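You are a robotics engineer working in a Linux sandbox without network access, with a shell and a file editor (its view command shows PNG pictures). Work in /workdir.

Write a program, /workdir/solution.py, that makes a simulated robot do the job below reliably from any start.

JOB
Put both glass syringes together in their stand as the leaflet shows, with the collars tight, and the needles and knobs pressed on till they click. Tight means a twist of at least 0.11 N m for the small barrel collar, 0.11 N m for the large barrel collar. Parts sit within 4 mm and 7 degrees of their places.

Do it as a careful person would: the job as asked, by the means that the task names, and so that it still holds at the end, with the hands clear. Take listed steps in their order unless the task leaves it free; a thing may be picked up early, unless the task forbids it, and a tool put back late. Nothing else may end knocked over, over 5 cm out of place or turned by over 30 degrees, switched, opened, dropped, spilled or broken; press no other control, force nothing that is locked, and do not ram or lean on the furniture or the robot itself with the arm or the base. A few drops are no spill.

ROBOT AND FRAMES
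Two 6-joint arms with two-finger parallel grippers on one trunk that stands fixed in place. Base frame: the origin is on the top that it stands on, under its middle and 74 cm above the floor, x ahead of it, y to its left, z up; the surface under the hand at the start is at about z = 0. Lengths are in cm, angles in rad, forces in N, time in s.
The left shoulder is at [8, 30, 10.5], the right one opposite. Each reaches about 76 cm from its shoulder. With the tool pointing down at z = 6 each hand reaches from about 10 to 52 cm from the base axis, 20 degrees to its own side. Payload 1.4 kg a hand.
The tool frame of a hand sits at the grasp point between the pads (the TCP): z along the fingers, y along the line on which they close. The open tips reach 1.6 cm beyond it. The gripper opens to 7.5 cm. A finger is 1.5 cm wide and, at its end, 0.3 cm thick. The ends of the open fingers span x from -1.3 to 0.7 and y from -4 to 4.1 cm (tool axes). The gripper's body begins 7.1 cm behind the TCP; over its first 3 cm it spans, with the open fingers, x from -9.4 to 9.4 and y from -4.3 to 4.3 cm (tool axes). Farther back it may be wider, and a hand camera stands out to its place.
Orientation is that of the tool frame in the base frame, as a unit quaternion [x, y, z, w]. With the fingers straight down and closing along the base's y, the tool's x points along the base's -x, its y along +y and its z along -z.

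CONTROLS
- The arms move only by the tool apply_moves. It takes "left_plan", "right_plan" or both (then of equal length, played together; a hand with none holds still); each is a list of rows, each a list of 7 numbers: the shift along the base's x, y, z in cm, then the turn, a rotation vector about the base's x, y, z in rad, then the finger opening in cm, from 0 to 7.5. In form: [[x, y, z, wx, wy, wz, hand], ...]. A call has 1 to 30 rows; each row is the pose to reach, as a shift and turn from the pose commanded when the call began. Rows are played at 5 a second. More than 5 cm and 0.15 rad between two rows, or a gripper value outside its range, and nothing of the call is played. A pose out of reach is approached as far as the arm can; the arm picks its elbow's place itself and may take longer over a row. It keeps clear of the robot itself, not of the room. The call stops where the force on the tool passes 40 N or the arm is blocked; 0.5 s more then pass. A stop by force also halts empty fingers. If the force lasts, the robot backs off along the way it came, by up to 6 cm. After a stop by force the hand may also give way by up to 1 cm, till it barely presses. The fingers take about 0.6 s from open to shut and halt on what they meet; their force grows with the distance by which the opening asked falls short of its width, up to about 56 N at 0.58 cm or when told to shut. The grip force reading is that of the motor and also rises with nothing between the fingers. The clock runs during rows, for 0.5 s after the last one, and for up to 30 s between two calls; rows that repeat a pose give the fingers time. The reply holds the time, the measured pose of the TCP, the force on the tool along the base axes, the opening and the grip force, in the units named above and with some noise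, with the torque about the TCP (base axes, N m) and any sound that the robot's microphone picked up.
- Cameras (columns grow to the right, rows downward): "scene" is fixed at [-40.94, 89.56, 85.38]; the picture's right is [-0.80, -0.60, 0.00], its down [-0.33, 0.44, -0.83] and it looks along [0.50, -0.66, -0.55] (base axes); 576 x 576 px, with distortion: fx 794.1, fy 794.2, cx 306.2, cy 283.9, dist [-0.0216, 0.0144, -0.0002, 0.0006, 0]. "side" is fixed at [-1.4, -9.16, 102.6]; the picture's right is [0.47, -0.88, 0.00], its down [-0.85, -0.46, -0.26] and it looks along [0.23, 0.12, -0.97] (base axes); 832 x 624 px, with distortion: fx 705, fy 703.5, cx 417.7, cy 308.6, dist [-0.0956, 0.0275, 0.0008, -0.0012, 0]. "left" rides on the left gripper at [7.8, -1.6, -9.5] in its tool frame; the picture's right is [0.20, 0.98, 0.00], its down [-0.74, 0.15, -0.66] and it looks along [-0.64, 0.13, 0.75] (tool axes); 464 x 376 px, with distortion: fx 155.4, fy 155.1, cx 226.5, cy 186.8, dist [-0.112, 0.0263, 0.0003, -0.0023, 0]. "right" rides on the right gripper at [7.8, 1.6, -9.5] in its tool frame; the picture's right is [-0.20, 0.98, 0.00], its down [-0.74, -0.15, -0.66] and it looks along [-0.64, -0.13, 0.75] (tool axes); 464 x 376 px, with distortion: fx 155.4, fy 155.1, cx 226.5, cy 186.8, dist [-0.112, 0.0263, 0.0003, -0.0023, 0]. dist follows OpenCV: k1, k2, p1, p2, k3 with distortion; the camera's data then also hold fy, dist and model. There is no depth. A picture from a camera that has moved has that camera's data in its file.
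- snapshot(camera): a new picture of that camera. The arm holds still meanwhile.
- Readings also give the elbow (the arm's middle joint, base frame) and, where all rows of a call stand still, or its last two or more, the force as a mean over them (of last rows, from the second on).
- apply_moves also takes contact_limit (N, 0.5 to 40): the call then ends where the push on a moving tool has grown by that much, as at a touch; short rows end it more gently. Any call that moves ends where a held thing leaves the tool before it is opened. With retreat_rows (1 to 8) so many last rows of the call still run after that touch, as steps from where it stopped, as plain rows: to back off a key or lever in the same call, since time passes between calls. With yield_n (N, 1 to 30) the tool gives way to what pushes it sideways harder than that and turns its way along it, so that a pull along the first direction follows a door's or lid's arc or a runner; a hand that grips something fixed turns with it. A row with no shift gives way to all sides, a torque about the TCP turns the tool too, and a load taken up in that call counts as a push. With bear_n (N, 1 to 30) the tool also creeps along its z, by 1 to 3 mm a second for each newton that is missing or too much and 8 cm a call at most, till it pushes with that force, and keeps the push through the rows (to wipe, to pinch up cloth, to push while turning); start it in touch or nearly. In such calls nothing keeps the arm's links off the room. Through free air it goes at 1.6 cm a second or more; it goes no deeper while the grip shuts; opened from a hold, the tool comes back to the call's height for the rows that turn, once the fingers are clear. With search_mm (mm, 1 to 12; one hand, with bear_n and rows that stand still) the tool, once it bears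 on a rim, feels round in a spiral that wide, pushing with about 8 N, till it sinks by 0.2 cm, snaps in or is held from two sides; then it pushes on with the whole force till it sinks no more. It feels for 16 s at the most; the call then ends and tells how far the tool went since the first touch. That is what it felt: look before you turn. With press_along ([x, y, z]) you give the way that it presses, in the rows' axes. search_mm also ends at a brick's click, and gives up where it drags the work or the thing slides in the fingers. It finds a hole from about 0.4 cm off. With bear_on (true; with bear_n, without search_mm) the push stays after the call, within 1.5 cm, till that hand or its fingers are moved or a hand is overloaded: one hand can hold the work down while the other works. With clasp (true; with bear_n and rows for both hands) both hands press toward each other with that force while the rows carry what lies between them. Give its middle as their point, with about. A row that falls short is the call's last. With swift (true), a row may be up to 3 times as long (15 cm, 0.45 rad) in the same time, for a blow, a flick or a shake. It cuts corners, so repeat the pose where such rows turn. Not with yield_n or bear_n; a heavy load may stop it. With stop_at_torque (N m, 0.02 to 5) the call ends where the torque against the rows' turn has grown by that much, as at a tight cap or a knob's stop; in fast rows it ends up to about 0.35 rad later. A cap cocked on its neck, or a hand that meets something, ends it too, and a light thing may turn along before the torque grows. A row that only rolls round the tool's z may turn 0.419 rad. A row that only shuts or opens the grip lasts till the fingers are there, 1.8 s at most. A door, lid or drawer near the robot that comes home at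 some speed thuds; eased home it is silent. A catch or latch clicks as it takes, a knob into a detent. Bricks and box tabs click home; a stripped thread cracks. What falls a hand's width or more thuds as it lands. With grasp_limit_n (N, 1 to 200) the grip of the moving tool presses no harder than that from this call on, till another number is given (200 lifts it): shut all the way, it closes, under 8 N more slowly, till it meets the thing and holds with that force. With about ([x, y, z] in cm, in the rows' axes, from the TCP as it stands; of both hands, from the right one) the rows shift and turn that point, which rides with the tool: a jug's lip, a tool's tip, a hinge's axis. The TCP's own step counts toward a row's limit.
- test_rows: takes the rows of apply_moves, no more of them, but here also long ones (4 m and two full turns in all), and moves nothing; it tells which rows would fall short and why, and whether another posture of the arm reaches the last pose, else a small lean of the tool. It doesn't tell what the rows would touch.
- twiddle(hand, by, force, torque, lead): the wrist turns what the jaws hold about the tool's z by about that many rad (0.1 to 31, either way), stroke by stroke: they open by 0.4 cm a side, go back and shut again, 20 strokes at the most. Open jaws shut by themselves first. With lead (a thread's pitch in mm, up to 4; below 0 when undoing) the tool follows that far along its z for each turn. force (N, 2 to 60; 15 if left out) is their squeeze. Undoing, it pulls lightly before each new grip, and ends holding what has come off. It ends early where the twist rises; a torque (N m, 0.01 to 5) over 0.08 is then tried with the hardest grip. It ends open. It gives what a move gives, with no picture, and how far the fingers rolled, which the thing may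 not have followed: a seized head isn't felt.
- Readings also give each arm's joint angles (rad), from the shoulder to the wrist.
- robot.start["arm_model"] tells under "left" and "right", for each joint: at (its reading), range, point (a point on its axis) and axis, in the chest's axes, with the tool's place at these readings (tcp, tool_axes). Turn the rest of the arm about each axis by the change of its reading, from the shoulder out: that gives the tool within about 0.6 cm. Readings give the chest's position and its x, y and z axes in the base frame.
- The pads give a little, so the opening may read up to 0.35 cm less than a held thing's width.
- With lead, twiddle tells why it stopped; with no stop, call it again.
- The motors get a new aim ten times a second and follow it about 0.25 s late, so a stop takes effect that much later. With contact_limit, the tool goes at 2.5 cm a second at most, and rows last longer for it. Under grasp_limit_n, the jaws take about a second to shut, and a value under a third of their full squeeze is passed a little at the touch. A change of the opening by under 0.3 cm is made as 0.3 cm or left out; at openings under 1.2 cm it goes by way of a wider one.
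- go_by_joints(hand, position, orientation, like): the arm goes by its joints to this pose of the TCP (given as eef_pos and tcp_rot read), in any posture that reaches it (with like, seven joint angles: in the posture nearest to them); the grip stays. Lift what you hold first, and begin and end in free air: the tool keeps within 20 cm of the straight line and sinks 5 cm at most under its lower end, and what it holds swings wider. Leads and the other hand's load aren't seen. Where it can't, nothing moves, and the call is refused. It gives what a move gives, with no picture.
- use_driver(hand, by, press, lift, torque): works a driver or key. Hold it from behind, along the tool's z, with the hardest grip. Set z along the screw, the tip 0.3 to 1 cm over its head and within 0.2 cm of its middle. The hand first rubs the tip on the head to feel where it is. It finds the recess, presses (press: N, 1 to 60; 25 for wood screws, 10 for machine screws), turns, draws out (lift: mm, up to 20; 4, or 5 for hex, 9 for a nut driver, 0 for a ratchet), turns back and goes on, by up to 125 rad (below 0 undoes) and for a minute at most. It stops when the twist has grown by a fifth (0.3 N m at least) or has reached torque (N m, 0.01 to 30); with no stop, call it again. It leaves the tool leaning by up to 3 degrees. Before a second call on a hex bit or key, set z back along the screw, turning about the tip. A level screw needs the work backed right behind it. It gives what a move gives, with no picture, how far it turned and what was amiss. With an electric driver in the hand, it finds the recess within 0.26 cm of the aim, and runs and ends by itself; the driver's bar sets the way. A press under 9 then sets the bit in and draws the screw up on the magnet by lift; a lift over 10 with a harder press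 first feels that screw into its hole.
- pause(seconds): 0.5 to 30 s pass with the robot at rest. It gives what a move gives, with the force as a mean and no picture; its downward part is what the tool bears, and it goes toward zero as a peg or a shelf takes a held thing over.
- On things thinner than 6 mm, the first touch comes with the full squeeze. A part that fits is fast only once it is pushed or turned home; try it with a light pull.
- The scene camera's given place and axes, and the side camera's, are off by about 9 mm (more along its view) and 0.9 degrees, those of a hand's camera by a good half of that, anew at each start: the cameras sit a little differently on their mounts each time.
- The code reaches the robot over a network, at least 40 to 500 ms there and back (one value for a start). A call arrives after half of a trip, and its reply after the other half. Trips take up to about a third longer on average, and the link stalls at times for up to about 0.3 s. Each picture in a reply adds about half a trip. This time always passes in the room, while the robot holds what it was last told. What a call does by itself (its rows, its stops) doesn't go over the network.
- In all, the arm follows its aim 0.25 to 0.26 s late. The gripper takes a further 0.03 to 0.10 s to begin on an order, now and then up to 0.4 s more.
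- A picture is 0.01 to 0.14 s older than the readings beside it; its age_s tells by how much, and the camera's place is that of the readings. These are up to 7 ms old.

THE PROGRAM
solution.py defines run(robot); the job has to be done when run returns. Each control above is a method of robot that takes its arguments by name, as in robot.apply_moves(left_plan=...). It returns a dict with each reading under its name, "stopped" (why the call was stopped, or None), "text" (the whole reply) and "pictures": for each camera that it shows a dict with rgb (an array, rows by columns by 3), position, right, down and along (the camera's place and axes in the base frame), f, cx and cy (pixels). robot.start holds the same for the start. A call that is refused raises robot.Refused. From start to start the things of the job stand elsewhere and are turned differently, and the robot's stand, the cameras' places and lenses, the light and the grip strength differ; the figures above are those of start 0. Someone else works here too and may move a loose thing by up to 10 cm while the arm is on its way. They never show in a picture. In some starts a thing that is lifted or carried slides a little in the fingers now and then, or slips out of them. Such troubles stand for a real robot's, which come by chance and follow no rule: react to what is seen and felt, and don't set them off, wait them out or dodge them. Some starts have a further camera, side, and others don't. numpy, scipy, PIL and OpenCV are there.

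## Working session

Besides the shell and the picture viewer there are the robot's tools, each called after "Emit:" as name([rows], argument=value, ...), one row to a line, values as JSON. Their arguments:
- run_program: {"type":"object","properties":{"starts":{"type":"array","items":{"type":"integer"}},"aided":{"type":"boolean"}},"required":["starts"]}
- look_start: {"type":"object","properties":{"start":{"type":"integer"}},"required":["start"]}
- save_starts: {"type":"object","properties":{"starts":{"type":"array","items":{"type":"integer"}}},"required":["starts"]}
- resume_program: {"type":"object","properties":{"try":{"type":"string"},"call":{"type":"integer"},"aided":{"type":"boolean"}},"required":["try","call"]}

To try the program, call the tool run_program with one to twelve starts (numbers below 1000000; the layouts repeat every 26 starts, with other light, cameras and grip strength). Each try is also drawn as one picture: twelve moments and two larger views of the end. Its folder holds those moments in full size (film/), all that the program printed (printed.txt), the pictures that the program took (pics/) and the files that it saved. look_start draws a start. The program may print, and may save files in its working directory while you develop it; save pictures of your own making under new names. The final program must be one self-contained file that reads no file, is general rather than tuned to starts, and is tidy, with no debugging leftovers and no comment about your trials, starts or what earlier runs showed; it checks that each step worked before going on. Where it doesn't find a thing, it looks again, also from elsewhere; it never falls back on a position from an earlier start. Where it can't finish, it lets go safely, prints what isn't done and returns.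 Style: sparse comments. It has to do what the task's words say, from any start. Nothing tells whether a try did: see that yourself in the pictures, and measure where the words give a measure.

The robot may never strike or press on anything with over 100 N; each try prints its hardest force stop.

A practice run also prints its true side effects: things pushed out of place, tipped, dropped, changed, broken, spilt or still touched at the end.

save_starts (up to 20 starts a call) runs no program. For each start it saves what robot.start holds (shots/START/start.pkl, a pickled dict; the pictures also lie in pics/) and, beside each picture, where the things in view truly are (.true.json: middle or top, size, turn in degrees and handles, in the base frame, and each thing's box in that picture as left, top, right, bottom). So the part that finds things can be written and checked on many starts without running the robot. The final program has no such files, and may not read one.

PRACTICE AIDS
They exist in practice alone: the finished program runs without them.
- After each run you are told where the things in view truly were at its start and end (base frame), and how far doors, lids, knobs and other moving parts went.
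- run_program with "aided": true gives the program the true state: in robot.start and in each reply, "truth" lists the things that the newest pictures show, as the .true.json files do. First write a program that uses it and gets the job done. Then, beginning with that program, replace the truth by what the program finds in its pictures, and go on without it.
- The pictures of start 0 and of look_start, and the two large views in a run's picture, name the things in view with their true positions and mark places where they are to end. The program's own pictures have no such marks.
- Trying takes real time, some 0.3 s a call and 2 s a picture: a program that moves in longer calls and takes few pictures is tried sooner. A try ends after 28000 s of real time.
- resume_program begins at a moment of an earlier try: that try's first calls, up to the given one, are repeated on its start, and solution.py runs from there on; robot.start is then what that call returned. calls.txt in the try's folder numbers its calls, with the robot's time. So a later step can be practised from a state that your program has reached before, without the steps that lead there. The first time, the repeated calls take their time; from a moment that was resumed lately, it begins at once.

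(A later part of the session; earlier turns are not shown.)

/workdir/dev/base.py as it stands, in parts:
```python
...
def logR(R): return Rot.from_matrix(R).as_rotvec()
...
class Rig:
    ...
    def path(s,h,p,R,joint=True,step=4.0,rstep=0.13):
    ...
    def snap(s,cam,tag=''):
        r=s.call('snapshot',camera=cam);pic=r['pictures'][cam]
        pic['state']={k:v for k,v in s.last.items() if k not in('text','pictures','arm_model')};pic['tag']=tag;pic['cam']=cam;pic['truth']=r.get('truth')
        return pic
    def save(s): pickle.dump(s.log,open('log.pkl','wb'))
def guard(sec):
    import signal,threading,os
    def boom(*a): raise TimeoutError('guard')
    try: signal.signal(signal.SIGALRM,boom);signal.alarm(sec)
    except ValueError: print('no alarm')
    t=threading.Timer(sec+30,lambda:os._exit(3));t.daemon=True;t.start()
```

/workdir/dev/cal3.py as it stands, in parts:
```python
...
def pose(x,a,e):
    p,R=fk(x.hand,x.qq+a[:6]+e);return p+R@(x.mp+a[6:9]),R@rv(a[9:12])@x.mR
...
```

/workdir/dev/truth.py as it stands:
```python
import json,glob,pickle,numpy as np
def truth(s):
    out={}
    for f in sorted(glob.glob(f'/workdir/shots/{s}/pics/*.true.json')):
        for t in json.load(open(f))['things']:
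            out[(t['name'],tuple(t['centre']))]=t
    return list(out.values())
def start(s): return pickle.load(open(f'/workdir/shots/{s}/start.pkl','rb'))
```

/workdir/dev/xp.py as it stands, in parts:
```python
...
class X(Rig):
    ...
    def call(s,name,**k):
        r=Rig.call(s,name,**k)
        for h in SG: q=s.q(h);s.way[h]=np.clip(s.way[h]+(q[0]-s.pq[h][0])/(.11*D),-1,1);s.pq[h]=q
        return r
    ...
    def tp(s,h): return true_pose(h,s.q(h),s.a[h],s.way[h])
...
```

```bash
cd /workdir && cat dev/base.py dev/arm.py dev/xp.py; cat /tmp/p.sh
```

```text
import numpy as np, math, pickle, time, cv2
from scipy.spatial.transform import Rotation as Rot
np.set_printoptions(precision=3,suppress=True,linewidth=200)
Z=np.array([0,0,1.0]); D=math.pi/180
def rv(v): return cv2.Rodrigues(np.asarray(v,float))[0]
def logR(R): return Rot.from_matrix(R).as_rotvec()
def unit(v): return np.asarray(v,float)/np.linalg.norm(v)
def Rx(a): c,s=math.cos(a),math.sin(a); return np.array([[1,0,0],[0,c,-s],[0,s,c]])
def Ry(a): c,s=math.cos(a),math.sin(a); return np.array([[c,0,s],[0,1,0],[-s,0,c]])
def Rz(a): c,s=math.cos(a),math.sin(a); return np.array([[c,-s,0],[s,c,0],[0,0,1]])
R0=np.diag([-1.,1,-1])
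def ori(phi,th): return Rz(phi)@Ry(-th)@R0
L1,L2,L3,OFF=26.403,25.224,7.398,0.2402
TOOL=np.array([4.4,0,16.631])
SG={'left':1,'right':-1}
LO={'left':np.array([-3.019,-1.536,.035,-1.536,-1.536,-2.059]),'right':np.array([-2.583,-1.536,.035,-1.536,-1.536,-2.059])}
HI={'left':np.array([2.583,2.059,3.054,1.536,1.536,2.059]),'right':np.array([3.019,2.059,3.054,1.536,1.536,2.059])}
def canon(h,j):
    s=SG[h]; return np.array([-s*j[0],j[1],j[3],j[4],s*(j[5]-math.pi/2),s*j[6]])
def chain(h,q):
    A=Rz(q[0]);b=np.array([6,30*SG[h],10.5])
    p2=b+A@[2,0,0]
    p3=p2+A@Ry(q[1])@[0,0,L1]
    p4=p3+A@Ry(q[1]+q[2]-OFF)@[0,0,L2]
    B=A@Ry(q[1]+q[2]+q[3]-math.pi)
    w=p4+B@[0,0,-L3]
    R=B@Rx(q[4])@Rz(q[5])@R0
    return p2,p3,p4,w,w+R@TOOL,R,B
def fk(h,q):
    c=chain(h,q);return c[4],c[5]
def ik(h,p,R):
    w=p-R@TOOL-np.array([6,30*SG[h],10.5])
    psi=math.atan2(w[1],w[0]);M=Rz(-psi)@R@R0
    b=math.asin(max(-1,min(1,-M[1,2])));a=math.atan2(M[0,2],M[2,2]);c=math.atan2(M[1,0],M[1,1])
    r=math.hypot(w[0],w[1])-2+L3*math.sin(a);z=w[2]+L3*math.cos(a)
    k=(r*r+z*z-L1*L1-L2*L2)/(2*L1*L2)
    if abs(k)>1: return None
    e=math.acos(k);q2=math.atan2(r,z)-math.atan2(L2*math.sin(e),L1+L2*k);q3=e+OFF
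    return np.array([psi,q2,q3,a+math.pi-q2-q3,b,c])
def margin(h,q):
    return -9 if q is None else min((q-LO[h]).min(),(HI[h]-q).min())
class Rig:
    def __init__(s,robot):
        s.r=robot;s.last=robot.start;s.log=[];s.open={h:robot.start.get(h+'_opening',7.5) for h in SG};s.n=0
        s.open={h:7.5 if v>7.3 else 0.0 for h,v in s.open.items()}
        s.tr={};s.t0=time.time()
        s.note(robot.start)
    def note(s,r):
        s.truth=r.get('truth')
    def thing(s,name,near=None):
        c=[t for t in s.truth if name in t['name']]
        if near is not None: c.sort(key=lambda t:np.linalg.norm(np.array(t['centre'][:2])-near[:2]))
        return c[0]
    def C(s,name,near=None): return np.array(s.thing(name,near)['centre'])
    def call(s,name,**k):
        assert time.time()-s.t0<1500
        r=getattr(s.r,name)(**k);s.n+=1;s.note(r)
        if 'left_eef_pos' in r: s.last=r
        s.log.append((name,k,{a:b for a,b in r.items() if a!='text'}))
        extra=[l for l in r['text'].split('\n') if l and not l.startswith(('t:','left_','right_','chest','taken','left joints allow','right joints allow','head pan'))]
        if extra: print('  [%d] %s'%(s.n,' | '.join(extra)))
        return r
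    def pose(s,h): return np.array(s.last[h+'_eef_pos']),Rot.from_quat(s.last[h+'_tcp_rot']).as_matrix()
    def q(s,h): return canon(h,s.last[h+'_joint angles'])
    def F(s,h): return np.array(s.last[h+'_ft_force'])
    def rows(s,h,poses,op=None):
        p0,R0_=s.pose(h);op=s.open[h] if op is None else op
        return [[*map(float,p-p0),*map(float,logR(R@R0_.T)),float(op)] for p,R in poses]
    def path(s,h,p,R,joint=True,step=4.0,rstep=0.13):
        p0,Ra=s.pose(h);w=logR(R@Ra.T)
        n=max(1,int(math.ceil(max(np.linalg.norm(p-p0)/step,np.linalg.norm(w)/rstep))))
        if not joint: return [(p0+(p-p0)*t,rv(w*t)@Ra) for t in np.arange(1,n+1)/n]
        q0=ik(h,p0,Ra);q1=ik(h,p,R)
        assert margin(h,q1)>0,(h,p,q1)
        while True:
            P=[fk(h,q0+(q1-q0)*t) for t in np.arange(n+1)/n]
            if all(np.linalg.norm(a[0]-b[0])<=step and np.linalg.norm(logR(a[1]@b[1].T))<=rstep for a,b in zip(P,P[1:])): return P[1:]
            n+=1
    def go(s,h,p,R,joint=True,step=4.0,hold=1,**k):
        p=np.asarray(p,float)
        while True:
            P=s.path(h,p,R,joint,step)
            last=len(P)+hold<=30
            P=(P+[P[-1]]*hold) if last else P[:25]
            r=s.call('apply_moves',**{h+'_plan':s.rows(h,P)},**k)
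            if last or r['stopped']: return r
    def rel(s,h,d,w=(0,0,0),n=1,hold=1,**k):
        rows=[[*(np.array(d)*t).tolist(),*(np.array(w)*t).tolist(),s.open[h]] for t in list(np.arange(1,n+1)/n)+[1]*hold]
        return s.call('apply_moves',**{h+'_plan':rows},**k)
    def grip(s,h,op,**k):
        s.open[h]=float(op);return s.call('apply_moves',**{h+'_plan':[[0,0,0,0,0,0,float(op)]]},**k)
    def snap(s,cam,tag=''):
        r=s.call('snapshot',camera=cam);pic=r['pictures'][cam]
        pic['state']={k:v for k,v in s.last.items() if k not in('text','pictures','arm_model')};pic['tag']=tag;pic['cam']=cam;pic['truth']=r.get('truth')
        return pic
    def save(s): pickle.dump(s.log,open('log.pkl','wb'))
def guard(sec):
    import signal,threading,os
    def boom(*a): raise TimeoutError('guard')
    try: signal.signal(signal.SIGALRM,boom);signal.alarm(sec)
    except ValueError: print('no alarm')
    t=threading.Timer(sec+30,lambda:os._exit(3));t.daemon=True;t.start()
from base import *
# a: joint offsets 6, base shift 3, base tilt 2, sag 4, play 1, mount shift 3, mount turn 3
MEAN=np.r_[np.zeros(11),np.array([.05,.05,.27,.65])*D,-.11*D,np.zeros(6)]
SD=np.r_[np.array([.7,.5,.5,2.2,1.5,2])*D,.9,.4,.4,.3*D,1.2*D,np.array([.02,.05,.08,.25])*D,.03*D,[.7]*3,[.4*D]*3]
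def axes(h,q):
    p2,p3,p4,w,p,R,B=chain(h,q);y=Rz(q[0])[:,1]
    A=np.array([Z,y,y,y,B[:,0],-R[:,2]]);O=np.array([[6,30*SG[h],0],p2,p3,p4,w,w])
    M=np.array([(p2+p3)/2,(p3+p4)/2,(p4+w)/2,w+R@[0,0,2],w+R@[.5,0,9]]);m=np.array([1.2,1,.45,.4,.6])*.0981
    g=np.array([np.cross(m[j-1:]@(M[j-1:]-O[j]),-Z)@A[j] for j in(1,2,3,4)])
    return A,O,g,p,R
def true_pose(h,q,a,way=0,e=0,jac=False):
    g=axes(h,q)[2];A,O,_,p,R=axes(h,q+a[:6]+np.r_[a[15]*way,a[11:15]*g,0]+e)
    b=np.array([6,30*SG[h],0]);T=rv(np.r_[a[9:11],0]);P=b+T@(p-b)+a[6:9]
    if not jac: return P,T@R
    J=np.zeros((6,16));J[:3,:6]=np.cross(A,p-O).T;J[3:,:6]=A.T;J[:3,6:9]=np.eye(3);J[:3,9:11]=np.cross(np.eye(3)[:2],p-b).T;J[3:5,9:11]=np.eye(2);J[:,11:15]=J[:,1:5]*g;J[:,15]=J[:,0]*way
    return P,T@R,J
def cam_pose(h,q,a,mp,mR,way=0,e=0):
    p,R,J=true_pose(h,q,a,way,e,True);d=R@(mp+a[16:19]);K=np.zeros((6,22));K[:,:16]=J;K[:3,:16]+=np.cross(J[3:].T,d).T;K[:3,16:19]=R;K[3:,19:]=R
    return p+d,R@rv(a[19:])@mR,K
def solve(h,p,R,a,way=0):
    P,Q=p,R
    for k in range(4):
        q=ik(h,P,Q)
        if q is None: return None
        x,X=true_pose(h,q,a,way);P=P+p-x;Q=R@X.T@Q
    return ik(h,P,Q)
from arm import *
from coll import *
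from truth import truth as truth0
ARMS=pickle.load(open('/workdir/v/arms.pkl','rb'))
def az(h,p): return math.atan2(p[1]-30*SG[h],p[0]-6)
def V(*a): return np.array(a,float)
class X(Rig):
    def __init__(s,robot,st):
        s.way={h:0 for h in SG};s.known={};Rig.__init__(s,robot);s.a={h:ARMS[st,h] for h in SG};s.pq={h:s.q(h) for h in SG};s.T0=truth0(st)
        t=[t for t in s.T0 if 'stand' in t['name']][0];a=t['yaw']*D;s.ax=V(math.cos(a),math.sin(a),0);s.sl={k:V(*t['centre'][:2],0)+d*s.ax for k,d in(('small',-5),('large',5))}
    def at(s,name,i=0): return V(*[t for t in s.T0 if name in t['name']][i]['centre'][:2],0)
    def call(s,name,**k):
        r=Rig.call(s,name,**k)
        for h in SG: q=s.q(h);s.way[h]=np.clip(s.way[h]+(q[0]-s.pq[h][0])/(.11*D),-1,1);s.pq[h]=q
        return r
    def q(s,h):
        q=ik(h,*s.pose(h));return canon(h,s.last[h+'_joint angles']) if q is None else q
    def tp(s,h): return true_pose(h,s.q(h),s.a[h],s.way[h])
    def rd(s,h,p,R):
        q=solve(h,np.asarray(p,float),R,s.a[h]);assert margin(h,q)>0,(h,p,q)
        return fk(h,solve(h,np.asarray(p,float),R,s.a[h],np.clip(s.way[h]+(q[0]-s.q(h)[0])/(.11*D),-1,1)))
    def mv(s,h,p,R=None,tol=9,joint=False,**k):
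        R=s.tp(h)[1] if R is None else R
        for i in range(7):
            r=s.go(h,*s.rd(h,p,R),joint=joint,**k);e=s.tp(h)[0]-p
            if r['stopped'] or np.linalg.norm(e)<tol: break
        return r
    def say(s,h,tag,*names):
        p,R=s.tp(h);l=s.last
        print('[%d] %s: p %s tilt %.1f F %s T %s op %.2f gf %.0f %s'%(s.n,tag,p.round(2),math.degrees(math.acos(-R[2,2])),s.F(h),l[h+'_wrist_torque'],l[h+'_opening'],l[h+'_grasp_force'],l['stopped'] or ''),
          ' '.join('%s%s y%s t%s'%(t['name'][-9:],t['centre'],t.get('yaw'),t.get('tilt')) for n in names for t in (s.truth or []) if n in t['name']))
    def look(s,h,at,p_,d=13,th=45):
        # point the camera of h at `at` from heading p_
        R=ori(p_,th*D);s.mv(h,at-R@(V(7.8,-1.6*SG[h],-9.5)+d*unit(V(-.35,.13*SG[h],.93))),R,joint=True)
sed -e 's/; the commanded pose now lies on the row.s line, as far along as the tool got//; s/the force on the tool changed by as much as was asked/CONTACT/; s/out of reach, approached as far as the arm can/OOR/; s/, / /g' runs/$1*/printed.txt | cut -c1-${2:-230}
```

Emit:
resume_program(try="012_start4", call=224, aided=true)

```text
start 4: the program ran to its end; ended at 465 s after 134 calls; force stops 0; side effects: sy barrel large is still touched; sy collar large is still touched; picture: runs/013_start4/film.png
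truly, at the start (base frame, cm): syringe stand middle [28.5, -1.9, 5.9], turned 164.0 degrees; small syringe barrel middle [40.6, 21.0, 4.1], turned -82.0 degrees; small syringe plunger middle [37.0, -16.5, 5.2], turned -84.0 degrees; large syringe barrel middle [42.0, 11.0, 4.7], turned -82.0 degrees; large syringe plunger middle [38.1, -26.4, 5.8], turned -84.0 degrees; capped syringe needle middle [23.0, 24.3, 3.8], turned -80.0 degrees; small barrel collar middle [26.0, -14.6, 0.7], turned -74.0 degrees; thumb knob middle [22.1, -46.8, 0.8], turned -51.0 degrees; capped syringe needle middle [24.0, 18.4, 3.8], turned -80.0 degrees; large barrel collar middle [26.5, -27.2, 0.7], turned -63.0 degrees; thumb knob middle [30.0, -20.8, 0.8], turned 32.0 degrees; plunger block middle [37.6, -21.4, 0.8], turned -84.0 degrees; barrel block middle [41.3, 16.0, 1.7], turned -82.0 degrees; needle block middle [23.5, 21.3, 2.2], turned -80.0 degrees; leaflet middle [61.9, -3.4, 13.3], turned -90.0 degrees
truly, at the end (base frame, cm): syringe stand middle [28.5, -1.9, 5.9], turned 164.0 degrees; small syringe barrel middle [33.3, -3.3, 12.3], turned -114.0 degrees; small syringe plunger middle [37.0, -16.5, 5.2], turned -85.0 degrees; large syringe barrel middle [23.7, -0.4, 12.9], turned -111.0 degrees; large syringe plunger middle [23.7, -0.3, 15.1], turned -30.0 degrees; capped syringe needle middle [22.7, 25.7, 3.8], turned -103.0 degrees; thumb knob middle [22.1, -46.8, 0.8], turned -51.0 degrees; capped syringe needle middle [23.8, -0.6, 6.1], turned -108.0 degrees; large barrel collar middle [23.6, -0.3, 17.1], turned 77.0 degrees; needle block middle [22.1, 22.8, 2.2], turned -103.0 degrees; barrel block middle [41.2, 16.1, 1.7], turned -82.0 degrees; plunger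 block middle [37.5, -21.4, 0.8], turned -85.0 degrees; leaflet middle [61.9, -3.4, 13.3], turned -90.0 degrees
 gf 57  el collar[23.7, -0.4, 17.3] y-103.0 t180 ge barrel[23.7, -0.4, 12.9] y-111.0 t180
[50] turn (0.0, 0.0) left [-0.06, -0.07, 0.01]: p [23.33 -0.7  18.1 ] tilt 34.8 F [0.6 0.5 0.6] T [0.03, 0.08, 0.09] op 3.06 gf 57  el collar[23.6, -0.4, 17.3] y-162.0 t180 ge barrel[23.7, -0.4, 12.9] y-112.0 t180
[57] turn (-0.01, 0.04) left [0.0, -0.02, -0.02]: p [23.24 -0.77 17.99] tilt 35.3 F [ 0.6 -1.3 -0.9] T [0.01, 0.1, 0.05] op 3.06 gf 57  el collar[23.6, -0.4, 17.2] y139.0 t180 ge barrel[23.7, -0.4, 12.9] y-112.0 t180
[68] turn (-0.02, -0.03) left [-0.07, -0.01, -0.06]: p [23.16 -0.82 17.91] tilt 34.8 F [-0.1 -0.7 -2. ] T [0.13, -0.01, 0.06] op 3.09 gf 57  el collar[23.6, -0.4, 17.2] y80.0 t180 ge barrel[23.7, -0.4, 12.9] y-112.0 t180
[73] turn (0.01, -0.04) left [0.12, 0.04, 0.03]: p [23.4  -0.9  17.96] tilt 35.0 F [0.8 3.3 3.1] T [-0.2, -0.04, 0.02] op 3.09 gf 57  el collar[23.6, -0.5, 17.2] y20.0 t180 ge barrel[23.6, -0.5, 12.9] y-112.0 t180
[78] turn (-0.01, -0.01) left [-0.02, -0.05, 0.01]: p [23.24 -0.88 17.92] tilt 34.6 F [ 1.2 -0.7  0. ] T [-0.02, -0.01, 0.02] op 3.09 gf 57  el collar[23.6, -0.5, 17.2] y-40.0 t179 ge barrel[23.6, -0.5, 12.9] y-112.0 t179
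[88] turn (0.06, -0.03) left [-0.24, 0.02, -0.07]: p [23.42 -0.66 17.98] tilt 35.9 F [-0.1 -2.8  0.1] T [0.2, 0.06, 0.03] op 3.06 gf 57  el collar[23.7, -0.4, 17.1] y-99.0 t179 ge barrel[23.7, -0.4, 12.9] y-111.0 t179
[99] turn (-0.01, 0.0) left [-0.13, -0.02, -0.01]: p [23.44 -0.57 18.14] tilt 36.3 F [ 0.3 -2.6 -0.6] T [0.11, 0.06, 0.0] op 3.06 gf 57  el collar[23.6, -0.4, 17.1] y-159.0 t179 ge barrel[23.7, -0.4, 12.9] y-111.0 t179
[110] turn (0.03, -0.03) left [-0.14, -0.07, 0.03]: p [23.31 -0.64 17.89] tilt 35.4 F [ 0.9 -0.7  1.9] T [0.01, 0.2, 0.05] op 3.09 gf 57  el collar[23.7, -0.3, 17.1] y141.0 t179 ge barrel[23.7, -0.4, 12.9] y-111.0 t179
[121] turn (0.04, 0.0) left [-0.15, -0.1, -0.06]: p [23.23 -0.6  17.95] tilt 35.8 F [ 0.6 -2.4 -0.3] T [0.04, 0.13, 0.17] op 3.09 gf 57  el collar[23.6, -0.3, 17.1] y82.0 t178 ge barrel[23.7, -0.4, 12.9] y-111.0 t178
  [132] stopped in row 3 (right hand): the torque grew by the amount asked; the commanded pose is now the measured one
[132] turn (0.09, -0.07) left [0.14, -0.02, 0.08]: p [23.58 -0.89 17.82] tilt 35.1 F [ 1.   1.6 -0.1] T [-0.13, 0.05, -0.09] op 3.09 gf 57 stopped in row 3 (right hand): the torque grew by the amount asked; the commanded pose is now the measured one el collar[23.6, -0.3, 17.1] y77.0 t178 ge barrel[23.7, -0.4, 12.9] y-111.0 t178
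```

```bash
cd /workdir && bash /tmp/p.sh 013 260 | head -40
```

```text
[13] hold: p [23.34  0.16 13.3 ] tilt 81.9 F [-0.9 -0.6  0.8] T [0.01 -0.01 -0.02] op 4.38 gf 0  el collar[23.7 -0.4 17.4] y76.0 t180 ge barrel[23.7 -0.4 12.9] y-112.0 t180
[14] hold: p [23.34  0.18 13.19] tilt 81.7 F [-0.2 -0.1  0.5] T [0.04 0.0 0.02] op 2.28 gf 56  el collar[23.7 -0.5 17.4] y76.0 t180 ge barrel[23.7 -0.5 12.9] y-112.0 t180
[24] turn (-0.05 0.02) left [-0.03 0.02 -0.03]: p [23.26 -0.84 18.11] tilt 35.0 F [ 0.6 -1.4 -0.4] T [0.01 -0.03 0.07] op 3.06 gf 57  el collar[23.7 -0.5 17.3] y17.0 t179 ge barrel[23.6 -0.5 12.9] y-112.0 t180
[33] turn (0.05 0.01) left [-0.05 -0.09 -0.03]: p [23.29 -0.72 18.22] tilt 35.4 F [ 0.4 -1.  -1.4] T [0.1 0.05 0.06] op 3.06 gf 57  el collar[23.6 -0.5 17.3] y-43.0 t179 ge barrel[23.6 -0.5 12.9] y-112.0 t179
[39] turn (0.03 -0.04) left [-0.04 0.02 -0.02]: p [23.43 -0.71 18.16] tilt 34.9 F [0.9 0.1 1.3] T [0.04 -0.01 0.03] op 3.09 gf 57  el collar[23.7 -0.4 17.3] y-103.0 t180 ge barrel[23.7 -0.4 12.9] y-111.0 t180
[50] turn (0.0 0.0) left [-0.06 -0.07 0.01]: p [23.33 -0.7  18.1 ] tilt 34.8 F [0.6 0.5 0.6] T [0.03 0.08 0.09] op 3.06 gf 57  el collar[23.6 -0.4 17.3] y-162.0 t180 ge barrel[23.7 -0.4 12.9] y-112.0 t180
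[57] turn (-0.01 0.04) left [0.0 -0.02 -0.02]: p [23.24 -0.77 17.99] tilt 35.3 F [ 0.6 -1.3 -0.9] T [0.01 0.1 0.05] op 3.06 gf 57  el collar[23.6 -0.4 17.2] y139.0 t180 ge barrel[23.7 -0.4 12.9] y-112.0 t180
[68] turn (-0.02 -0.03) left [-0.07 -0.01 -0.06]: p [23.16 -0.82 17.91] tilt 34.8 F [-0.1 -0.7 -2. ] T [0.13 -0.01 0.06] op 3.09 gf 57  el collar[23.6 -0.4 17.2] y80.0 t180 ge barrel[23.7 -0.4 12.9] y-112.0 t180
[73] turn (0.01 -0.04) left [0.12 0.04 0.03]: p [23.4  -0.9  17.96] tilt 35.0 F [0.8 3.3 3.1] T [-0.2 -0.04 0.02] op 3.09 gf 57  el collar[23.6 -0.5 17.2] y20.0 t180 ge barrel[23.6 -0.5 12.9] y-112.0 t180
[78] turn (-0.01 -0.01) left [-0.02 -0.05 0.01]: p [23.24 -0.88 17.92] tilt 34.6 F [ 1.2 -0.7  0. ] T [-0.02 -0.01 0.02] op 3.09 gf 57  el collar[23.6 -0.5 17.2] y-40.0 t179 ge barrel[23.6 -0.5 12.9] y-112.0 t179
[88] turn (0.06 -0.03) left [-0.24 0.02 -0.07]: p [23.42 -0.66 17.98] tilt 35.9 F [-0.1 -2.8  0.1] T [0.2 0.06 0.03] op 3.06 gf 57  el collar[23.7 -0.4 17.1] y-99.0 t179 ge barrel[23.7 -0.4 12.9] y-111.0 t179
[99] turn (-0.01 0.0) left [-0.13 -0.02 -0.01]: p [23.44 -0.57 18.14] tilt 36.3 F [ 0.3 -2.6 -0.6] T [0.11 0.06 0.0] op 3.06 gf 57  el collar[23.6 -0.4 17.1] y-159.0 t179 ge barrel[23.7 -0.4 12.9] y-111.0 t179
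[110] turn (0.03 -0.03) left [-0.14 -0.07 0.03]: p [23.31 -0.64 17.89] tilt 35.4 F [ 0.9 -0.7  1.9] T [0.01 0.2 0.05] op 3.09 gf 57  el collar[23.7 -0.3 17.1] y141.0 t179 ge barrel[23.7 -0.4 12.9] y-111.0 t179
[121] turn (0.04 0.0) left [-0.15 -0.1 -0.06]: p [23.23 -0.6  17.95] tilt 35.8 F [ 0.6 -2.4 -0.3] T [0.04 0.13 0.17] op 3.09 gf 57  el collar[23.6 -0.3 17.1] y82.0 t178 ge barrel[23.7 -0.4 12.9] y-111.0 t178
  [132] stopped in row 3 (right hand): the torque grew by the amount asked; the commanded pose is now the measured one
[132] turn (0.09 -0.07) left [0.14 -0.02 0.08]: p [23.58 -0.89 17.82] tilt 35.1 F [ 1.   1.6 -0.1] T [-0.13 0.05 -0.09] op 3.09 gf 57 stopped in row 3 (right hand): the torque grew by the amount asked; the commanded pose is now the measured one el collar[23.6 
```

View /workdir/runs/013_start4/film.png

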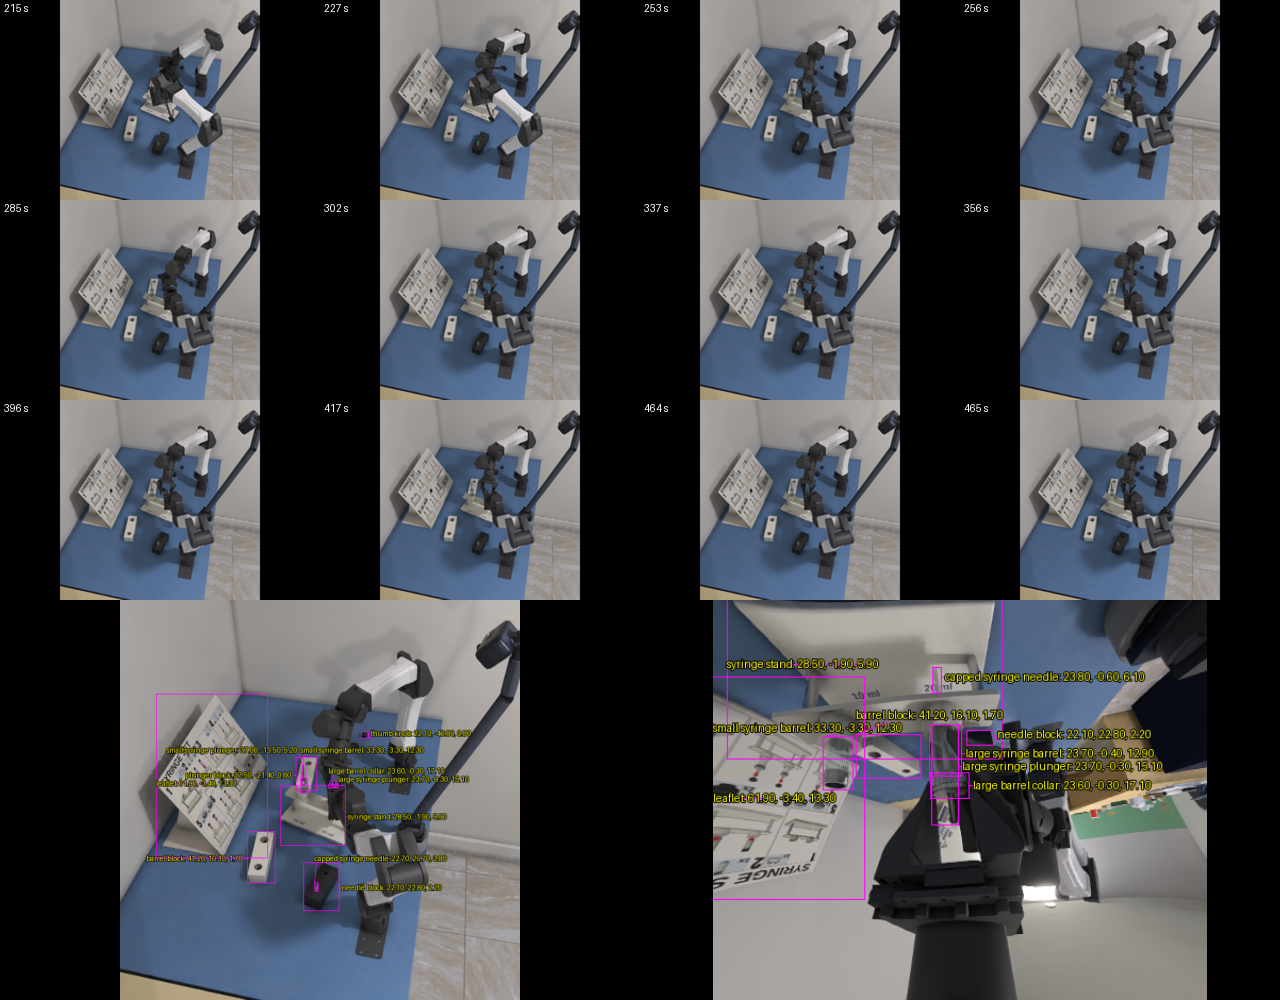

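```bash
cd /workdir && tail -5 runs/013_start4/calls.txt | cut -c1-200; cat dev/mock.py | head -60; cat dev/coll.py
```

```text
354 461.2 s apply_moves
355 462.7 s apply_moves
356 464.3 s apply_moves
357 464.4 s snapshot
358 464.6 s snapshot
import sys;sys.path.insert(0,'/workdir/dev')
from base import *
from truth import truth,start
class Mock:
    class Refused(Exception): pass
    def __init__(s,n):
        s.start=dict(start(n));s.start['truth']=s.T=truth(n);s.st={k:v for k,v in s.start.items() if k!='pictures'};s.st['stopped']=None;s.st['text']='';s.n=0;s.rows=0
    def apply_moves(s,**k):
        s.n+=1
        for h in SG:
            P=k.get(h+'_plan')
            if not P: continue
            assert len(P)<=30;s.rows+=len(P)
            P=np.array(P);d=np.diff(np.vstack([np.zeros(7),P]),axis=0);assert np.linalg.norm(d[:,:3],axis=1).max()<5
            p=np.array(s.st[h+'_eef_pos'])+P[-1,:3];R=rv(P[-1,3:6])@Rot.from_quat(s.st[h+'_tcp_rot']).as_matrix();q=ik(h,p,R)
            if margin(h,q)<0: print('MOCK out of reach',h,p,q)
            if q is None: continue
            s.st[h+'_eef_pos']=p.tolist();s.st[h+'_tcp_rot']=Rot.from_matrix(R).as_quat().tolist();g=SG[h]
            s.st[h+'_joint angles']=[-g*q[0],q[1],0,q[2],q[3],g*q[4]+math.pi/2,g*q[5]];s.st[h+'_opening']=P[-1,6]
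        return dict(s.st)
    def pause(s,**k): return dict(s.st)
    def snapshot(s,camera): return dict(text='',truth=s.T,pictures={camera:dict(s.start['pictures'].get(camera,s.start['pictures']['scene']))})
if __name__=='__main__':
    import os,importlib.util
    sp=importlib.util.spec_from_file_location('sol',sys.argv[1]);m=importlib.util.module_from_spec(sp);sp.loader.exec_module(m);os.chdir('/tmp')
    for n in sys.argv[2:]:
        r=Mock(int(n));t=time.time();m.run(r);print('start',n,'calls',r.n,'rows',r.rows,'%.1fs'%(time.time()-t))
from base import *
from edge import place
def stand_solids():
    return [('box',0,0,0,1.3,11,5,0),('box',0,0,9.2,9.6,10.5,2.25,0),('cyl',9.2,0,1.3,9.2,.6),('cyl',-9.2,0,1.3,9.2,.6),('cyl',-5,0,9.6,11.8,1.9),('cyl',5,0,9.6,11.8,1.9)]
def finger_pts():
    prof=[(1.6,-1.0,.25,.3),(1.0,-1.5,.3,.4),(0,-2.4,.5,.6),(-1,-3.3,.7,.95),(-2,-4.2,.85,1.3),(-3,-5.3,1.05,1.65),(-4,-6.8,1.25,2.0),(-5,-9.0,1.45,2.3),(-6,-9.2,1.6,2.3),(-7,-9.2,1.6,2.3)]
    P=[]
    for z,a,b,t in prof:
        for x in np.linspace(a,b,2+int((b-a)/2.2)): P+=[(x,0,z,0),(x,t,z,0)]
    return np.array(P)
FING=finger_pts()
def hand_spheres(h,w):
    s=SG[h];f=FING+[0,w/2,0,0]
    body=[(x,y,-8.4,1.0) for x in np.linspace(-8.4,0.2,5) for y in np.linspace(-3.9,3.9,5)]
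    body+=[(-4.4,0,z,3.0) for z in(-11,-13,-15,-17)]+[(-8,0,-10.3,1.5)]
    body+=[(8.5,-1.75*s,-10.3,1.9)]+[(x,-1.75*s*(x+4.4)/13,-11.3,.6) for x in(0,2,4,6)]
    return np.vstack([f,f*[1,-1,1,1],body])
def spheres(h,q,w):
    p2,p3,p4,W,p,R,B=chain(h,q);H=hand_spheres(h,w);a5=B[:,0]
    A=[(*(W+a5*d),3.3) for d in(5.5,7.5)]+[(*p4,3.9),(*((p4+W)/2+a5*3.5),2.6),(*p3,4.8)]
    fore=Rz(q[0])@Ry(q[1]+q[2]);e=p3+fore@[-6,0,0]
    A+=[(*(e+(p4-e)*t),3.2+1.2*(t<.2)) for t in np.linspace(.1,.85,6)]+[(*(p2+(p3-p2)*t),3.4) for t in np.linspace(.25,.88,6)]
    return np.vstack([np.c_[H[:,:3]@R.T+p,H[:,3]],A])
class World:
    def __init__(s,solids,leaf=None):
        b=np.array([k[1:] for k in solids if k[0]=='box']).reshape(-1,7);c=np.array([k[1:] for k in solids if k[0]=='cyl']).reshape(-1,5)
        s.xy=np.r_[b[:,:2],c[:,:2]];z=np.r_[b[:,2:4],c[:,2:4]];s.zc=z.mean(1);s.zh=(z[:,1]-z[:,0])/2
        s.h=np.r_[b[:,4:6],np.zeros((len(c),2))];s.r=np.r_[np.zeros(len(b)),c[:,4]];a=np.r_[b[:,6],np.zeros(len(c))];s.c=np.cos(a);s.s=np.sin(a);s.leaf=leaf
    def dist(s,S):
        dx=S[:,:1]-s.xy[:,0];dy=S[:,1:2]-s.xy[:,1]
        u=abs(dx*s.c+dy*s.s)-s.h[:,0];v=abs(dy*s.c-dx*s.s)-s.h[:,1]
        a=np.hypot(np.maximum(u,0),np.maximum(v,0))+np.minimum(np.maximum(u,v),0)-s.r;b=abs(S[:,2:3]-s.zc)-s.zh
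        d=np.hypot(np.maximum(a,0),np.maximum(b,0))+np.minimum(np.maximum(a,b),0)
        d=np.minimum(d.min(1),S[:,2])
        if s.leaf is not None:
            x,y,a=s.leaf;o=S[:,:2]-[x,y];u=o@[-math.sin(a),math.cos(a)];v=o@[math.cos(a),math.sin(a)]
            d=np.minimum(d,np.max([abs(v)-21,S[:,2]-26.5,-((u+9.65)*.866-S[:,2]*.5),-9.65-u],0))
        return d-S[:,3]
def world_from(T,skip=()):
    S=[('cyl',-1,0,0,6,5.5),('cyl',-2,0,0,70,2.5)];leaf=None
    for t in T:
        if any(t is k for k in skip): continue
        x,y=t['centre'][:2];a=t['yaw']*D;n=t['name']
        if 'stand' in n: S+=place(stand_solids(),x,y,a)
        elif 'block' in n: S+=[('box',x,y,0,t['size'][2],t['size'][0]/2,t['size'][1]/2,a)]
        elif 'leaflet' in n: leaf=(x,y,a)
        else: S+=[('cyl',x,y,*t['foot_top_z'],.3 if 'plunger' in n else t['size'][0]/2)]
    return S,leaf
def selfclear(h,q,w):
    S=spheres(h,q,w);A=S[-6:];H=S[:-17]
    A=np.vstack([A,[(6,30*k,z,4.5) for k in(-1,1) for z in(3,9)]])
    return (np.linalg.norm(H[:,None,:3]-A[:,:3],axis=2)-H[:,3:]-A[:,3]).min()
```

```bash
cd /workdir && cat > solution.py <<'EOF'
import sys; sys.path.insert(0,'/workdir/dev')
from xp import *
def run(robot):
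    guard(900);g=X(robot,4);L,Rt='left','right'
    try:
        g.open[L]=0;g.open[Rt]=0;s=g.sl['large'];k='large';N=(k+' barrel collar',k+' syringe barrel')
        p0,Ra=g.pose(Rt);ab=g.tp(Rt)[0]+g.tp(Rt)[1][:,2]*.8-g.tp(Rt)[0]
        La=g.pose(L)[1];Rp=Ra
        for i in range(45):
            w=-1.0*D if i<25 else -2*D
            r=g.call('apply_moves',right_plan=[[0,0,0,0,0,w,0]]*4,about=ab.tolist())
            R=g.pose(Rt)[1];l=g.last
            print(i,'turn %.1f L %.1f'%(logR(R@Ra.T)[2]/D,logR(g.pose(L)[1]@La.T)[2]/D),'TR',l['right_wrist_torque'],'TL',l['left_wrist_torque'],'FR',l['right_ft_force'],[ (t['centre'][2],t['yaw']) for n in N for t in (g.truth or []) if n in t['name']],r.get('heard'))
            if r['stopped']: print(r['stopped'])
        g.snap(Rt,'end');g.snap(L,'end')
    finally: g.save()
EOF
timeout 100 python3 dev/mock.py solution.py 4 | tail -3
```

```text
43 turn -63.0 L 0.0 TR [-0.01, -0.01, 0.01] TL [-0.01, 0.01, -0.04] FR [1.1, -0.7, -1.2] [(0.7, -63.0), (4.7, -82.0)] None
44 turn -65.0 L 0.0 TR [-0.01, -0.01, 0.01] TL [-0.01, 0.01, -0.04] FR [1.1, -0.7, -1.2] [(0.7, -63.0), (4.7, -82.0)] None
start 4 calls 45 rows 180 0.0s
```

Emit:
resume_program(try="013_start4", call=356, aided=true)

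```text
start 4: the program ran to its end; ended at 528 s after 47 calls; force stops 0; side effects: sy barrel large is still touched; sy collar large is still touched; picture: runs/014_start4/film.png
truly, at the start (base frame, cm): syringe stand middle [28.5, -1.9, 5.9], turned 164.0 degrees; small syringe barrel middle [40.6, 21.0, 4.1], turned -82.0 degrees; small syringe plunger middle [37.0, -16.5, 5.2], turned -84.0 degrees; large syringe barrel middle [42.0, 11.0, 4.7], turned -82.0 degrees; large syringe plunger middle [38.1, -26.4, 5.8], turned -84.0 degrees; capped syringe needle middle [23.0, 24.3, 3.8], turned -80.0 degrees; small barrel collar middle [26.0, -14.6, 0.7], turned -74.0 degrees; thumb knob middle [22.1, -46.8, 0.8], turned -51.0 degrees; capped syringe needle middle [24.0, 18.4, 3.8], turned -80.0 degrees; large barrel collar middle [26.5, -27.2, 0.7], turned -63.0 degrees; thumb knob middle [30.0, -20.8, 0.8], turned 32.0 degrees; plunger block middle [37.6, -21.4, 0.8], turned -84.0 degrees; barrel block middle [41.3, 16.0, 1.7], turned -82.0 degrees; needle block middle [23.5, 21.3, 2.2], turned -80.0 degrees; leaflet middle [61.9, -3.4, 13.3], turned -90.0 degrees
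truly, at the end (base frame, cm): syringe stand middle [28.5, -1.9, 5.9], turned 164.0 degrees; small syringe barrel middle [33.3, -3.3, 12.3], turned -114.0 degrees; small syringe plunger middle [37.0, -16.5, 5.2], turned -85.0 degrees; large syringe barrel middle [23.6, -0.5, 13.6], turned -129.0 degrees; large syringe plunger middle [23.5, -0.5, 15.8], turned -48.0 degrees; capped syringe needle middle [22.7, 25.7, 3.8], turned -103.0 degrees; small barrel collar middle [26.0, -14.6, 0.7], turned -74.0 degrees; thumb knob middle [22.1, -46.8, 0.8], turned -51.0 degrees; capped syringe needle middle [23.8, -0.6, 6.8], turned -125.0 degrees; large barrel collar middle [23.4, -0.5, 17.8], turned 59.0 degrees; thumb knob middle [30.0, -20.8, 0.8], turned 32.0 degrees; needle block middle [22.1, 22.8, 2.2], turned -103.0 degrees; barrel block middle [41.2, 16.1, 1.7], turned -82.0 degrees; plunger block middle [37.5, -21.4, 0.8], turned -85.0 degrees; leaflet middle [61.9, -3.4, 13.3], turned -90.0 degrees
0), (12.9, -125.0)] None
25 turn -24.2 L -0.8 TR [-0.02, -0.14, 0.32] TL [0.07, 0.06, -0.3] FR [0.9, -1.1, -0.3] [(17.1, 62.0), (12.9, -125.0)] None
26 turn -26.4 L -0.8 TR [-0.06, -0.01, 0.32] TL [0.05, -0.02, -0.27] FR [0.9, 0.0, -0.4] [(17.1, 62.0), (12.9, -125.0)] None
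27 turn -28.3 L -0.9 TR [-0.02, -0.1, 0.29] TL [0.05, 0.06, -0.22] FR [0.0, -0.6, -0.4] [(17.1, 62.0), (12.9, -125.0)] None
28 turn -30.6 L -0.9 TR [0.08, 0.08, 0.36] TL [-0.04, -0.07, -0.26] FR [1.3, -2.4, -1.0] [(17.1, 62.0), (12.9, -126.0)] None
29 turn -32.0 L -0.8 TR [-0.01, 0.04, 0.42] TL [-0.01, -0.07, -0.35] FR [1.0, -0.3, 0.3] [(17.1, 62.0), (12.9, -126.0)] None
30 turn -34.1 L -1.0 TR [0.03, 0.02, 0.47] TL [-0.05, -0.08, -0.42] FR [1.4, -0.5, -0.2] [(17.1, 62.0), (12.9, -126.0)] None
31 turn -36.1 L -1.0 TR [0.05, -0.01, 0.44] TL [0.0, -0.1, -0.39] FR [1.0, -1.5, 0.0] [(17.1, 62.0), (12.9, -126.0)] None
32 turn -37.6 L -1.0 TR [0.04, 0.12, 0.54] TL [-0.03, -0.12, -0.45] FR [1.5, 0.1, -0.3] [(17.1, 62.0), (12.9, -126.0)] None
33 turn -40.2 L -1.1 TR [-0.02, 0.07, 0.42] TL [0.04, -0.1, -0.35] FR [1.4, -0.6, 0.0] [(17.1, 61.0), (13.0, -126.0)] None
34 turn -42.0 L -1.1 TR [-0.01, -0.02, 0.41] TL [0.06, -0.05, -0.32] FR [1.3, -0.2, 0.0] [(17.1, 61.0), (13.0, -126.0)] None
35 turn -44.0 L -1.1 TR [0.02, 0.05, 0.42] TL [0.06, -0.08, -0.35] FR [1.3, -0.9, -1.0] [(17.1, 61.0), (13.0, -126.0)] None
36 turn -46.0 L -1.1 TR [-0.02, 0.0, 0.42] TL [0.09, -0.1, -0.34] FR [0.5, -1.2, -0.1] [(17.1, 61.0), (13.0, -126.0)] None
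37 turn -48.1 L -1.1 TR [-0.01, 0.04, 0.41] TL [0.06, -0.1, -0.36] FR [1.3, -1.0, 0.0] [(17.1, 61.0), (13.0, -126.0)] None
38 turn -50.3 L -1.1 TR [0.09, 0.07, 0.43] TL [0.0, -0.11, -0.35] FR [0.9, -1.4, 0.5] [(17.1, 61.0), (13.0, -126.0)] None
39 turn -52.4 L -1.1 TR [0.05, 0.07, 0.38] TL [0.0, -0.08, -0.33] FR [1.3, -1.0, 0.3] [(17.1, 61.0), (13.0, -126.0)] None
40 turn -54.6 L -1.1 TR [0.09, 0.11, 0.38] TL [-0.06, -0.1, -0.3] FR [0.6, -1.7, -0.7] [(17.1, 61.0), (13.0, -126.0)] None
41 turn -55.5 L -1.2 TR [0.59, 0.14, 0.81] TL [-0.52, -0.22, -0.71] FR [2.7, -3.7, 0.0] [(17.1, 61.0), (13.0, -127.0)] None
42 turn -56.9 L -1.2 TR [0.76, 0.06, 1.0] TL [-0.68, -0.19, -0.9] FR [2.0, -4.6, -2.6] [(17.4, 61.0), (13.2, -127.0)] None
43 turn -58.8 L -1.3 TR [0.94, 0.06, 1.17] TL [-0.98, -0.26, -1.03] FR [2.6, -6.9, -1.3] [(17.6, 60.0), (13.4, -128.0)] None
44 turn -60.6 L -1.2 TR [1.3, 0.11, 1.49] TL [-1.36, -0.28, -1.36] FR [3.3, -7.5, -1.4] [(17.8, 59.0), (13.6, -129.0)] None
```

```bash
cd /workdir && bash /tmp/p.sh 014 200 | head -70
```

```text
0 turn -0.2 L -0.1 TR [0.08 0.03 0.19] TL [-0.07 -0.02 -0.13] FR [0.1 -1.5 -0.2] [(17.1 77.0) (12.9 -111.0)] None
1 turn -0.4 L -0.1 TR [-0.05 -0.02 0.21] TL [0.01 0.03 -0.09] FR [1.0 -1.3 1.3] [(17.1 76.0) (12.9 -111.0)] None
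2 turn -0.9 L -0.4 TR [-0.02 0.01 0.34] TL [-0.05 -0.03 -0.25] FR [2.0 -0.8 1.0] [(17.1 76.0) (12.9 -112.0)] None
3 turn -1.4 L -0.5 TR [-0.03 0.05 0.38] TL [-0.05 0.01 -0.26] FR [0.9 -0.3 0.8] [(17.1 76.0) (12.9 -112.0)] None
4 turn -2.3 L -0.6 TR [-0.04 0.01 0.36] TL [0.01 0.03 -0.3] FR [1.7 -0.8 0.8] [(17.1 75.0) (12.9 -113.0)] None
5 turn -3.1 L -0.6 TR [-0.05 0.0 0.38] TL [-0.08 0.03 -0.33] FR [1.0 -0.1 0.9] [(17.1 74.0) (12.9 -114.0)] None
6 turn -4.4 L -0.6 TR [-0.01 -0.09 0.37] TL [-0.09 0.07 -0.36] FR [1.4 -0.5 2.0] [(17.1 73.0) (12.9 -115.0)] None
7 turn -5.0 L -0.6 TR [-0.03 -0.07 0.4] TL [-0.03 0.06 -0.32] FR [1.5 -0.7 1.3] [(17.1 72.0) (12.9 -116.0)] None
8 turn -5.9 L -0.6 TR [-0.12 -0.02 0.42] TL [0.01 0.05 -0.3] FR [0.9 -0.1 1.4] [(17.1 72.0) (13.0 -116.0)] None
9 turn -6.5 L -0.6 TR [-0.05 -0.12 0.53] TL [-0.01 0.11 -0.44] FR [0.8 0.2 1.8] [(17.1 71.0) (13.0 -117.0)] None
10 turn -7.2 L -0.6 TR [-0.07 -0.08 0.59] TL [-0.02 0.05 -0.45] FR [1.2 -0.2 0.0] [(17.1 70.0) (13.0 -117.0)] None
11 turn -8.2 L -0.6 TR [-0.03 -0.12 0.54] TL [0.0 0.09 -0.39] FR [0.4 0.3 -0.2] [(17.1 70.0) (13.0 -118.0)] None
12 turn -9.6 L -0.7 TR [-0.07 0.01 0.49] TL [-0.07 0.01 -0.41] FR [1.5 -0.8 0.4] [(17.1 68.0) (13.0 -120.0)] None
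13 turn -10.6 L -0.6 TR [0.08 -0.09 0.47] TL [-0.13 0.06 -0.42] FR [1.8 -0.9 0.6] [(17.1 67.0) (13.0 -120.0)] None
14 turn -11.4 L -0.6 TR [0.02 -0.05 0.55] TL [-0.05 0.01 -0.45] FR [0.7 -1.7 0.4] [(17.1 67.0) (13.0 -121.0)] None
15 turn -12.6 L -0.7 TR [-0.04 -0.06 0.5] TL [0.01 0.04 -0.34] FR [0.8 0.0 1.0] [(17.1 65.0) (12.9 -122.0)] None
16 turn -13.4 L -0.7 TR [0.04 -0.02 0.47] TL [-0.05 -0.01 -0.38] FR [0.7 -0.9 -0.1] [(17.1 65.0) (12.9 -123.0)] None
17 turn -14.9 L -0.7 TR [-0.01 0.02 0.48] TL [-0.01 -0.05 -0.36] FR [1.4 -1.8 0.6] [(17.1 63.0) (12.9 -124.0)] None
18 turn -15.4 L -0.9 TR [0.06 0.01 0.52] TL [-0.01 -0.02 -0.43] FR [1.6 -2.3 0.6] [(17.1 63.0) (12.9 -125.0)] None
19 turn -16.7 L -0.8 TR [-0.08 -0.01 0.51] TL [-0.01 0.02 -0.4] FR [0.6 -0.1 0.2] [(17.1 63.0) (12.9 -125.0)] None
20 turn -17.3 L -0.9 TR [-0.02 0.03 0.5] TL [-0.07 -0.05 -0.44] FR [0.2 -1.1 0.5] [(17.1 63.0) (12.9 -125.0)] None
21 turn -18.5 L -0.8 TR [0.05 0.09 0.56] TL [-0.05 -0.11 -0.43] FR [1.5 -2.0 0.6] [(17.1 62.0) (12.9 -125.0)] None
22 turn -19.9 L -0.9 TR [0.0 -0.02 0.46] TL [0.01 -0.02 -0.4] FR [0.4 -1.7 -0.2] [(17.1 62.0) (12.9 -125.0)] None
23 turn -20.8 L -0.9 TR [-0.04 -0.03 0.44] TL [0.02 -0.02 -0.35] FR [0.8 0.5 0.7] [(17.1 62.0) (12.9 -125.0)] None
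24 turn -22.0 L -0.8 TR [-0.03 -0.06 0.37] TL [0.03 0.02 -0.31] FR [0.3 -2.4 -0.3] [(17.1 62.0) (12.9 -125.0)] None
25 turn -24.2 L -0.8 TR [-0.02 -0.14 0.32] TL [0.07 0.06 -0.3] FR [0.9 -1.1 -0.3] [(17.1 62.0) (12.9 -125.0)] None
26 turn -26.4 L -0.8 TR [-0.06 -0.01 0.32] TL [0.05 -0.02 -0.27] FR [0.9 0.0 -0.4] [(17.1 62.0) (12.9 -125.0)] None
27 turn -28.3 L -0.9 TR [-0.02 -0.1 0.29] TL [0.05 0.06 -0.22] FR [0.0 -0.6 -0.4] [(17.1 62.0) (12.9 -125.0)] None
28 turn -30.6 L -0.9 TR [0.08 0.08 0.36] TL [-0.04 -0.07 -0.26] FR [1.3 -2.4 -1.0] [(17.1 62.0) (12.9 -126.0)] None
29 turn -32.0 L -0.8 TR [-0.01 0.04 0.42] TL [-0.01 -0.07 -0.35] FR [1.0 -0.3 0.3] [(17.1 62.0) (12.9 -126.0)] None
30 turn -34.1 L -1.0 TR [0.03 0.02 0.47] TL [-0.05 -0.08 -0.42] FR [1.4 -0.5 -0.2] [(17.1 62.0) (12.9 -126.0)] None
31 turn -36.1 L -1.0 TR [0.05 -0.01 0.44] TL [0.0 -0.1 -0.39] FR [1.0 -1.5 0.0] [(17.1 62.0) (12.9 -126.0)] None
32 turn -37.6 L -1.0 TR [0.04 0.12 0.54] TL [-0.03 -0.12 -0.45] FR [1.5 0.1 -0.3] [(17.1 62.0) (12.9 -126.0)] None
33 turn -40.2 L -1.1 TR [-0.02 0.07 0.42] TL [0.04 -0.1 -0.35] FR [1.4 -0.6 0.0] [(17.1 61.0) (13.0 -126.0)] None
34 turn -42.0 L -1.1 TR [-0.01 -0.02 0.41] TL [0.06 -0.05 -0.32] FR [1.3 -0.2 0.0] [(17.1 61.0) (13.0 -126.0)] None
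35 turn -44.0 L -1.1 TR [0.02 0.05 0.42] TL [0.06 -0.08 -0.35] FR [1.3 -0.9 -1.0] [(17.1 61.0) (13.0 -126.0)] None
36 turn -46.0 L -1.1 TR [-0.02 0.0 0.42] TL [0.09 -0.1 -0.34] FR [0.5 -1.2 -0.1] [(17.1 61.0) (13.0 -126.0)] None
37 turn -48.1 L -1.1 TR [-0.01 0.04 0.41] TL [0.06 -0.1 -0.36] FR [1.3 -1.0 0.0] [(17.1 61.0) (13.0 -126.0)] None
38 turn -50.3 L -1.1 TR [0.09 0.07 0.43] TL [0.0 -0.11 -0.35] FR [0.9 -1.4 0.5] [(17.1 61.0) (13.0 -126.0)] None
39 turn -52.4 L -1.1 TR [0.05 0.07 0.38] TL [0.0 -0.08 -0.33] FR [1.3 -1.0 0.3] [(17.1 61.0) (13.0 -126.0)] None
40 turn -54.6 L -1.1 TR [0.09 0.11 0.38] TL [-0.06 -0.1 -0.3] FR [0.6 -1.7 -0.7] [(17.1 61.0) (13.0 -126.0)] None
41 turn -55.5 L -1.2 TR [0.59 0.14 0.81] TL [-0.52 -0.22 -0.71] FR [2.7 -3.7 0.0] [(17.1 61.0) (13.0 -127.0)] None
42 turn -56.9 L -1.2 TR [0.76 0.06 1.0] TL [-0.68 -0.19 -0.9] FR [2.0 -4.6 -2.6] [(17.4 61.0) (13.2 -127.0)] None
43 turn -58.8 L -1.3 TR [0.94 0.06 1.17] TL [-0.98 -0.26 -1.03] FR [2.6 -6.9 -1.3] [(17.6 60.0) (13.4 -128.0)] None
44 turn -60.6 L -1.2 TR [1.3 0.11 1.49] TL [-1.36 -0.28 -1.36] FR [3.3 -7.5 -1.4] [(17.8 59.0) (13.6 -129.0)] None
```

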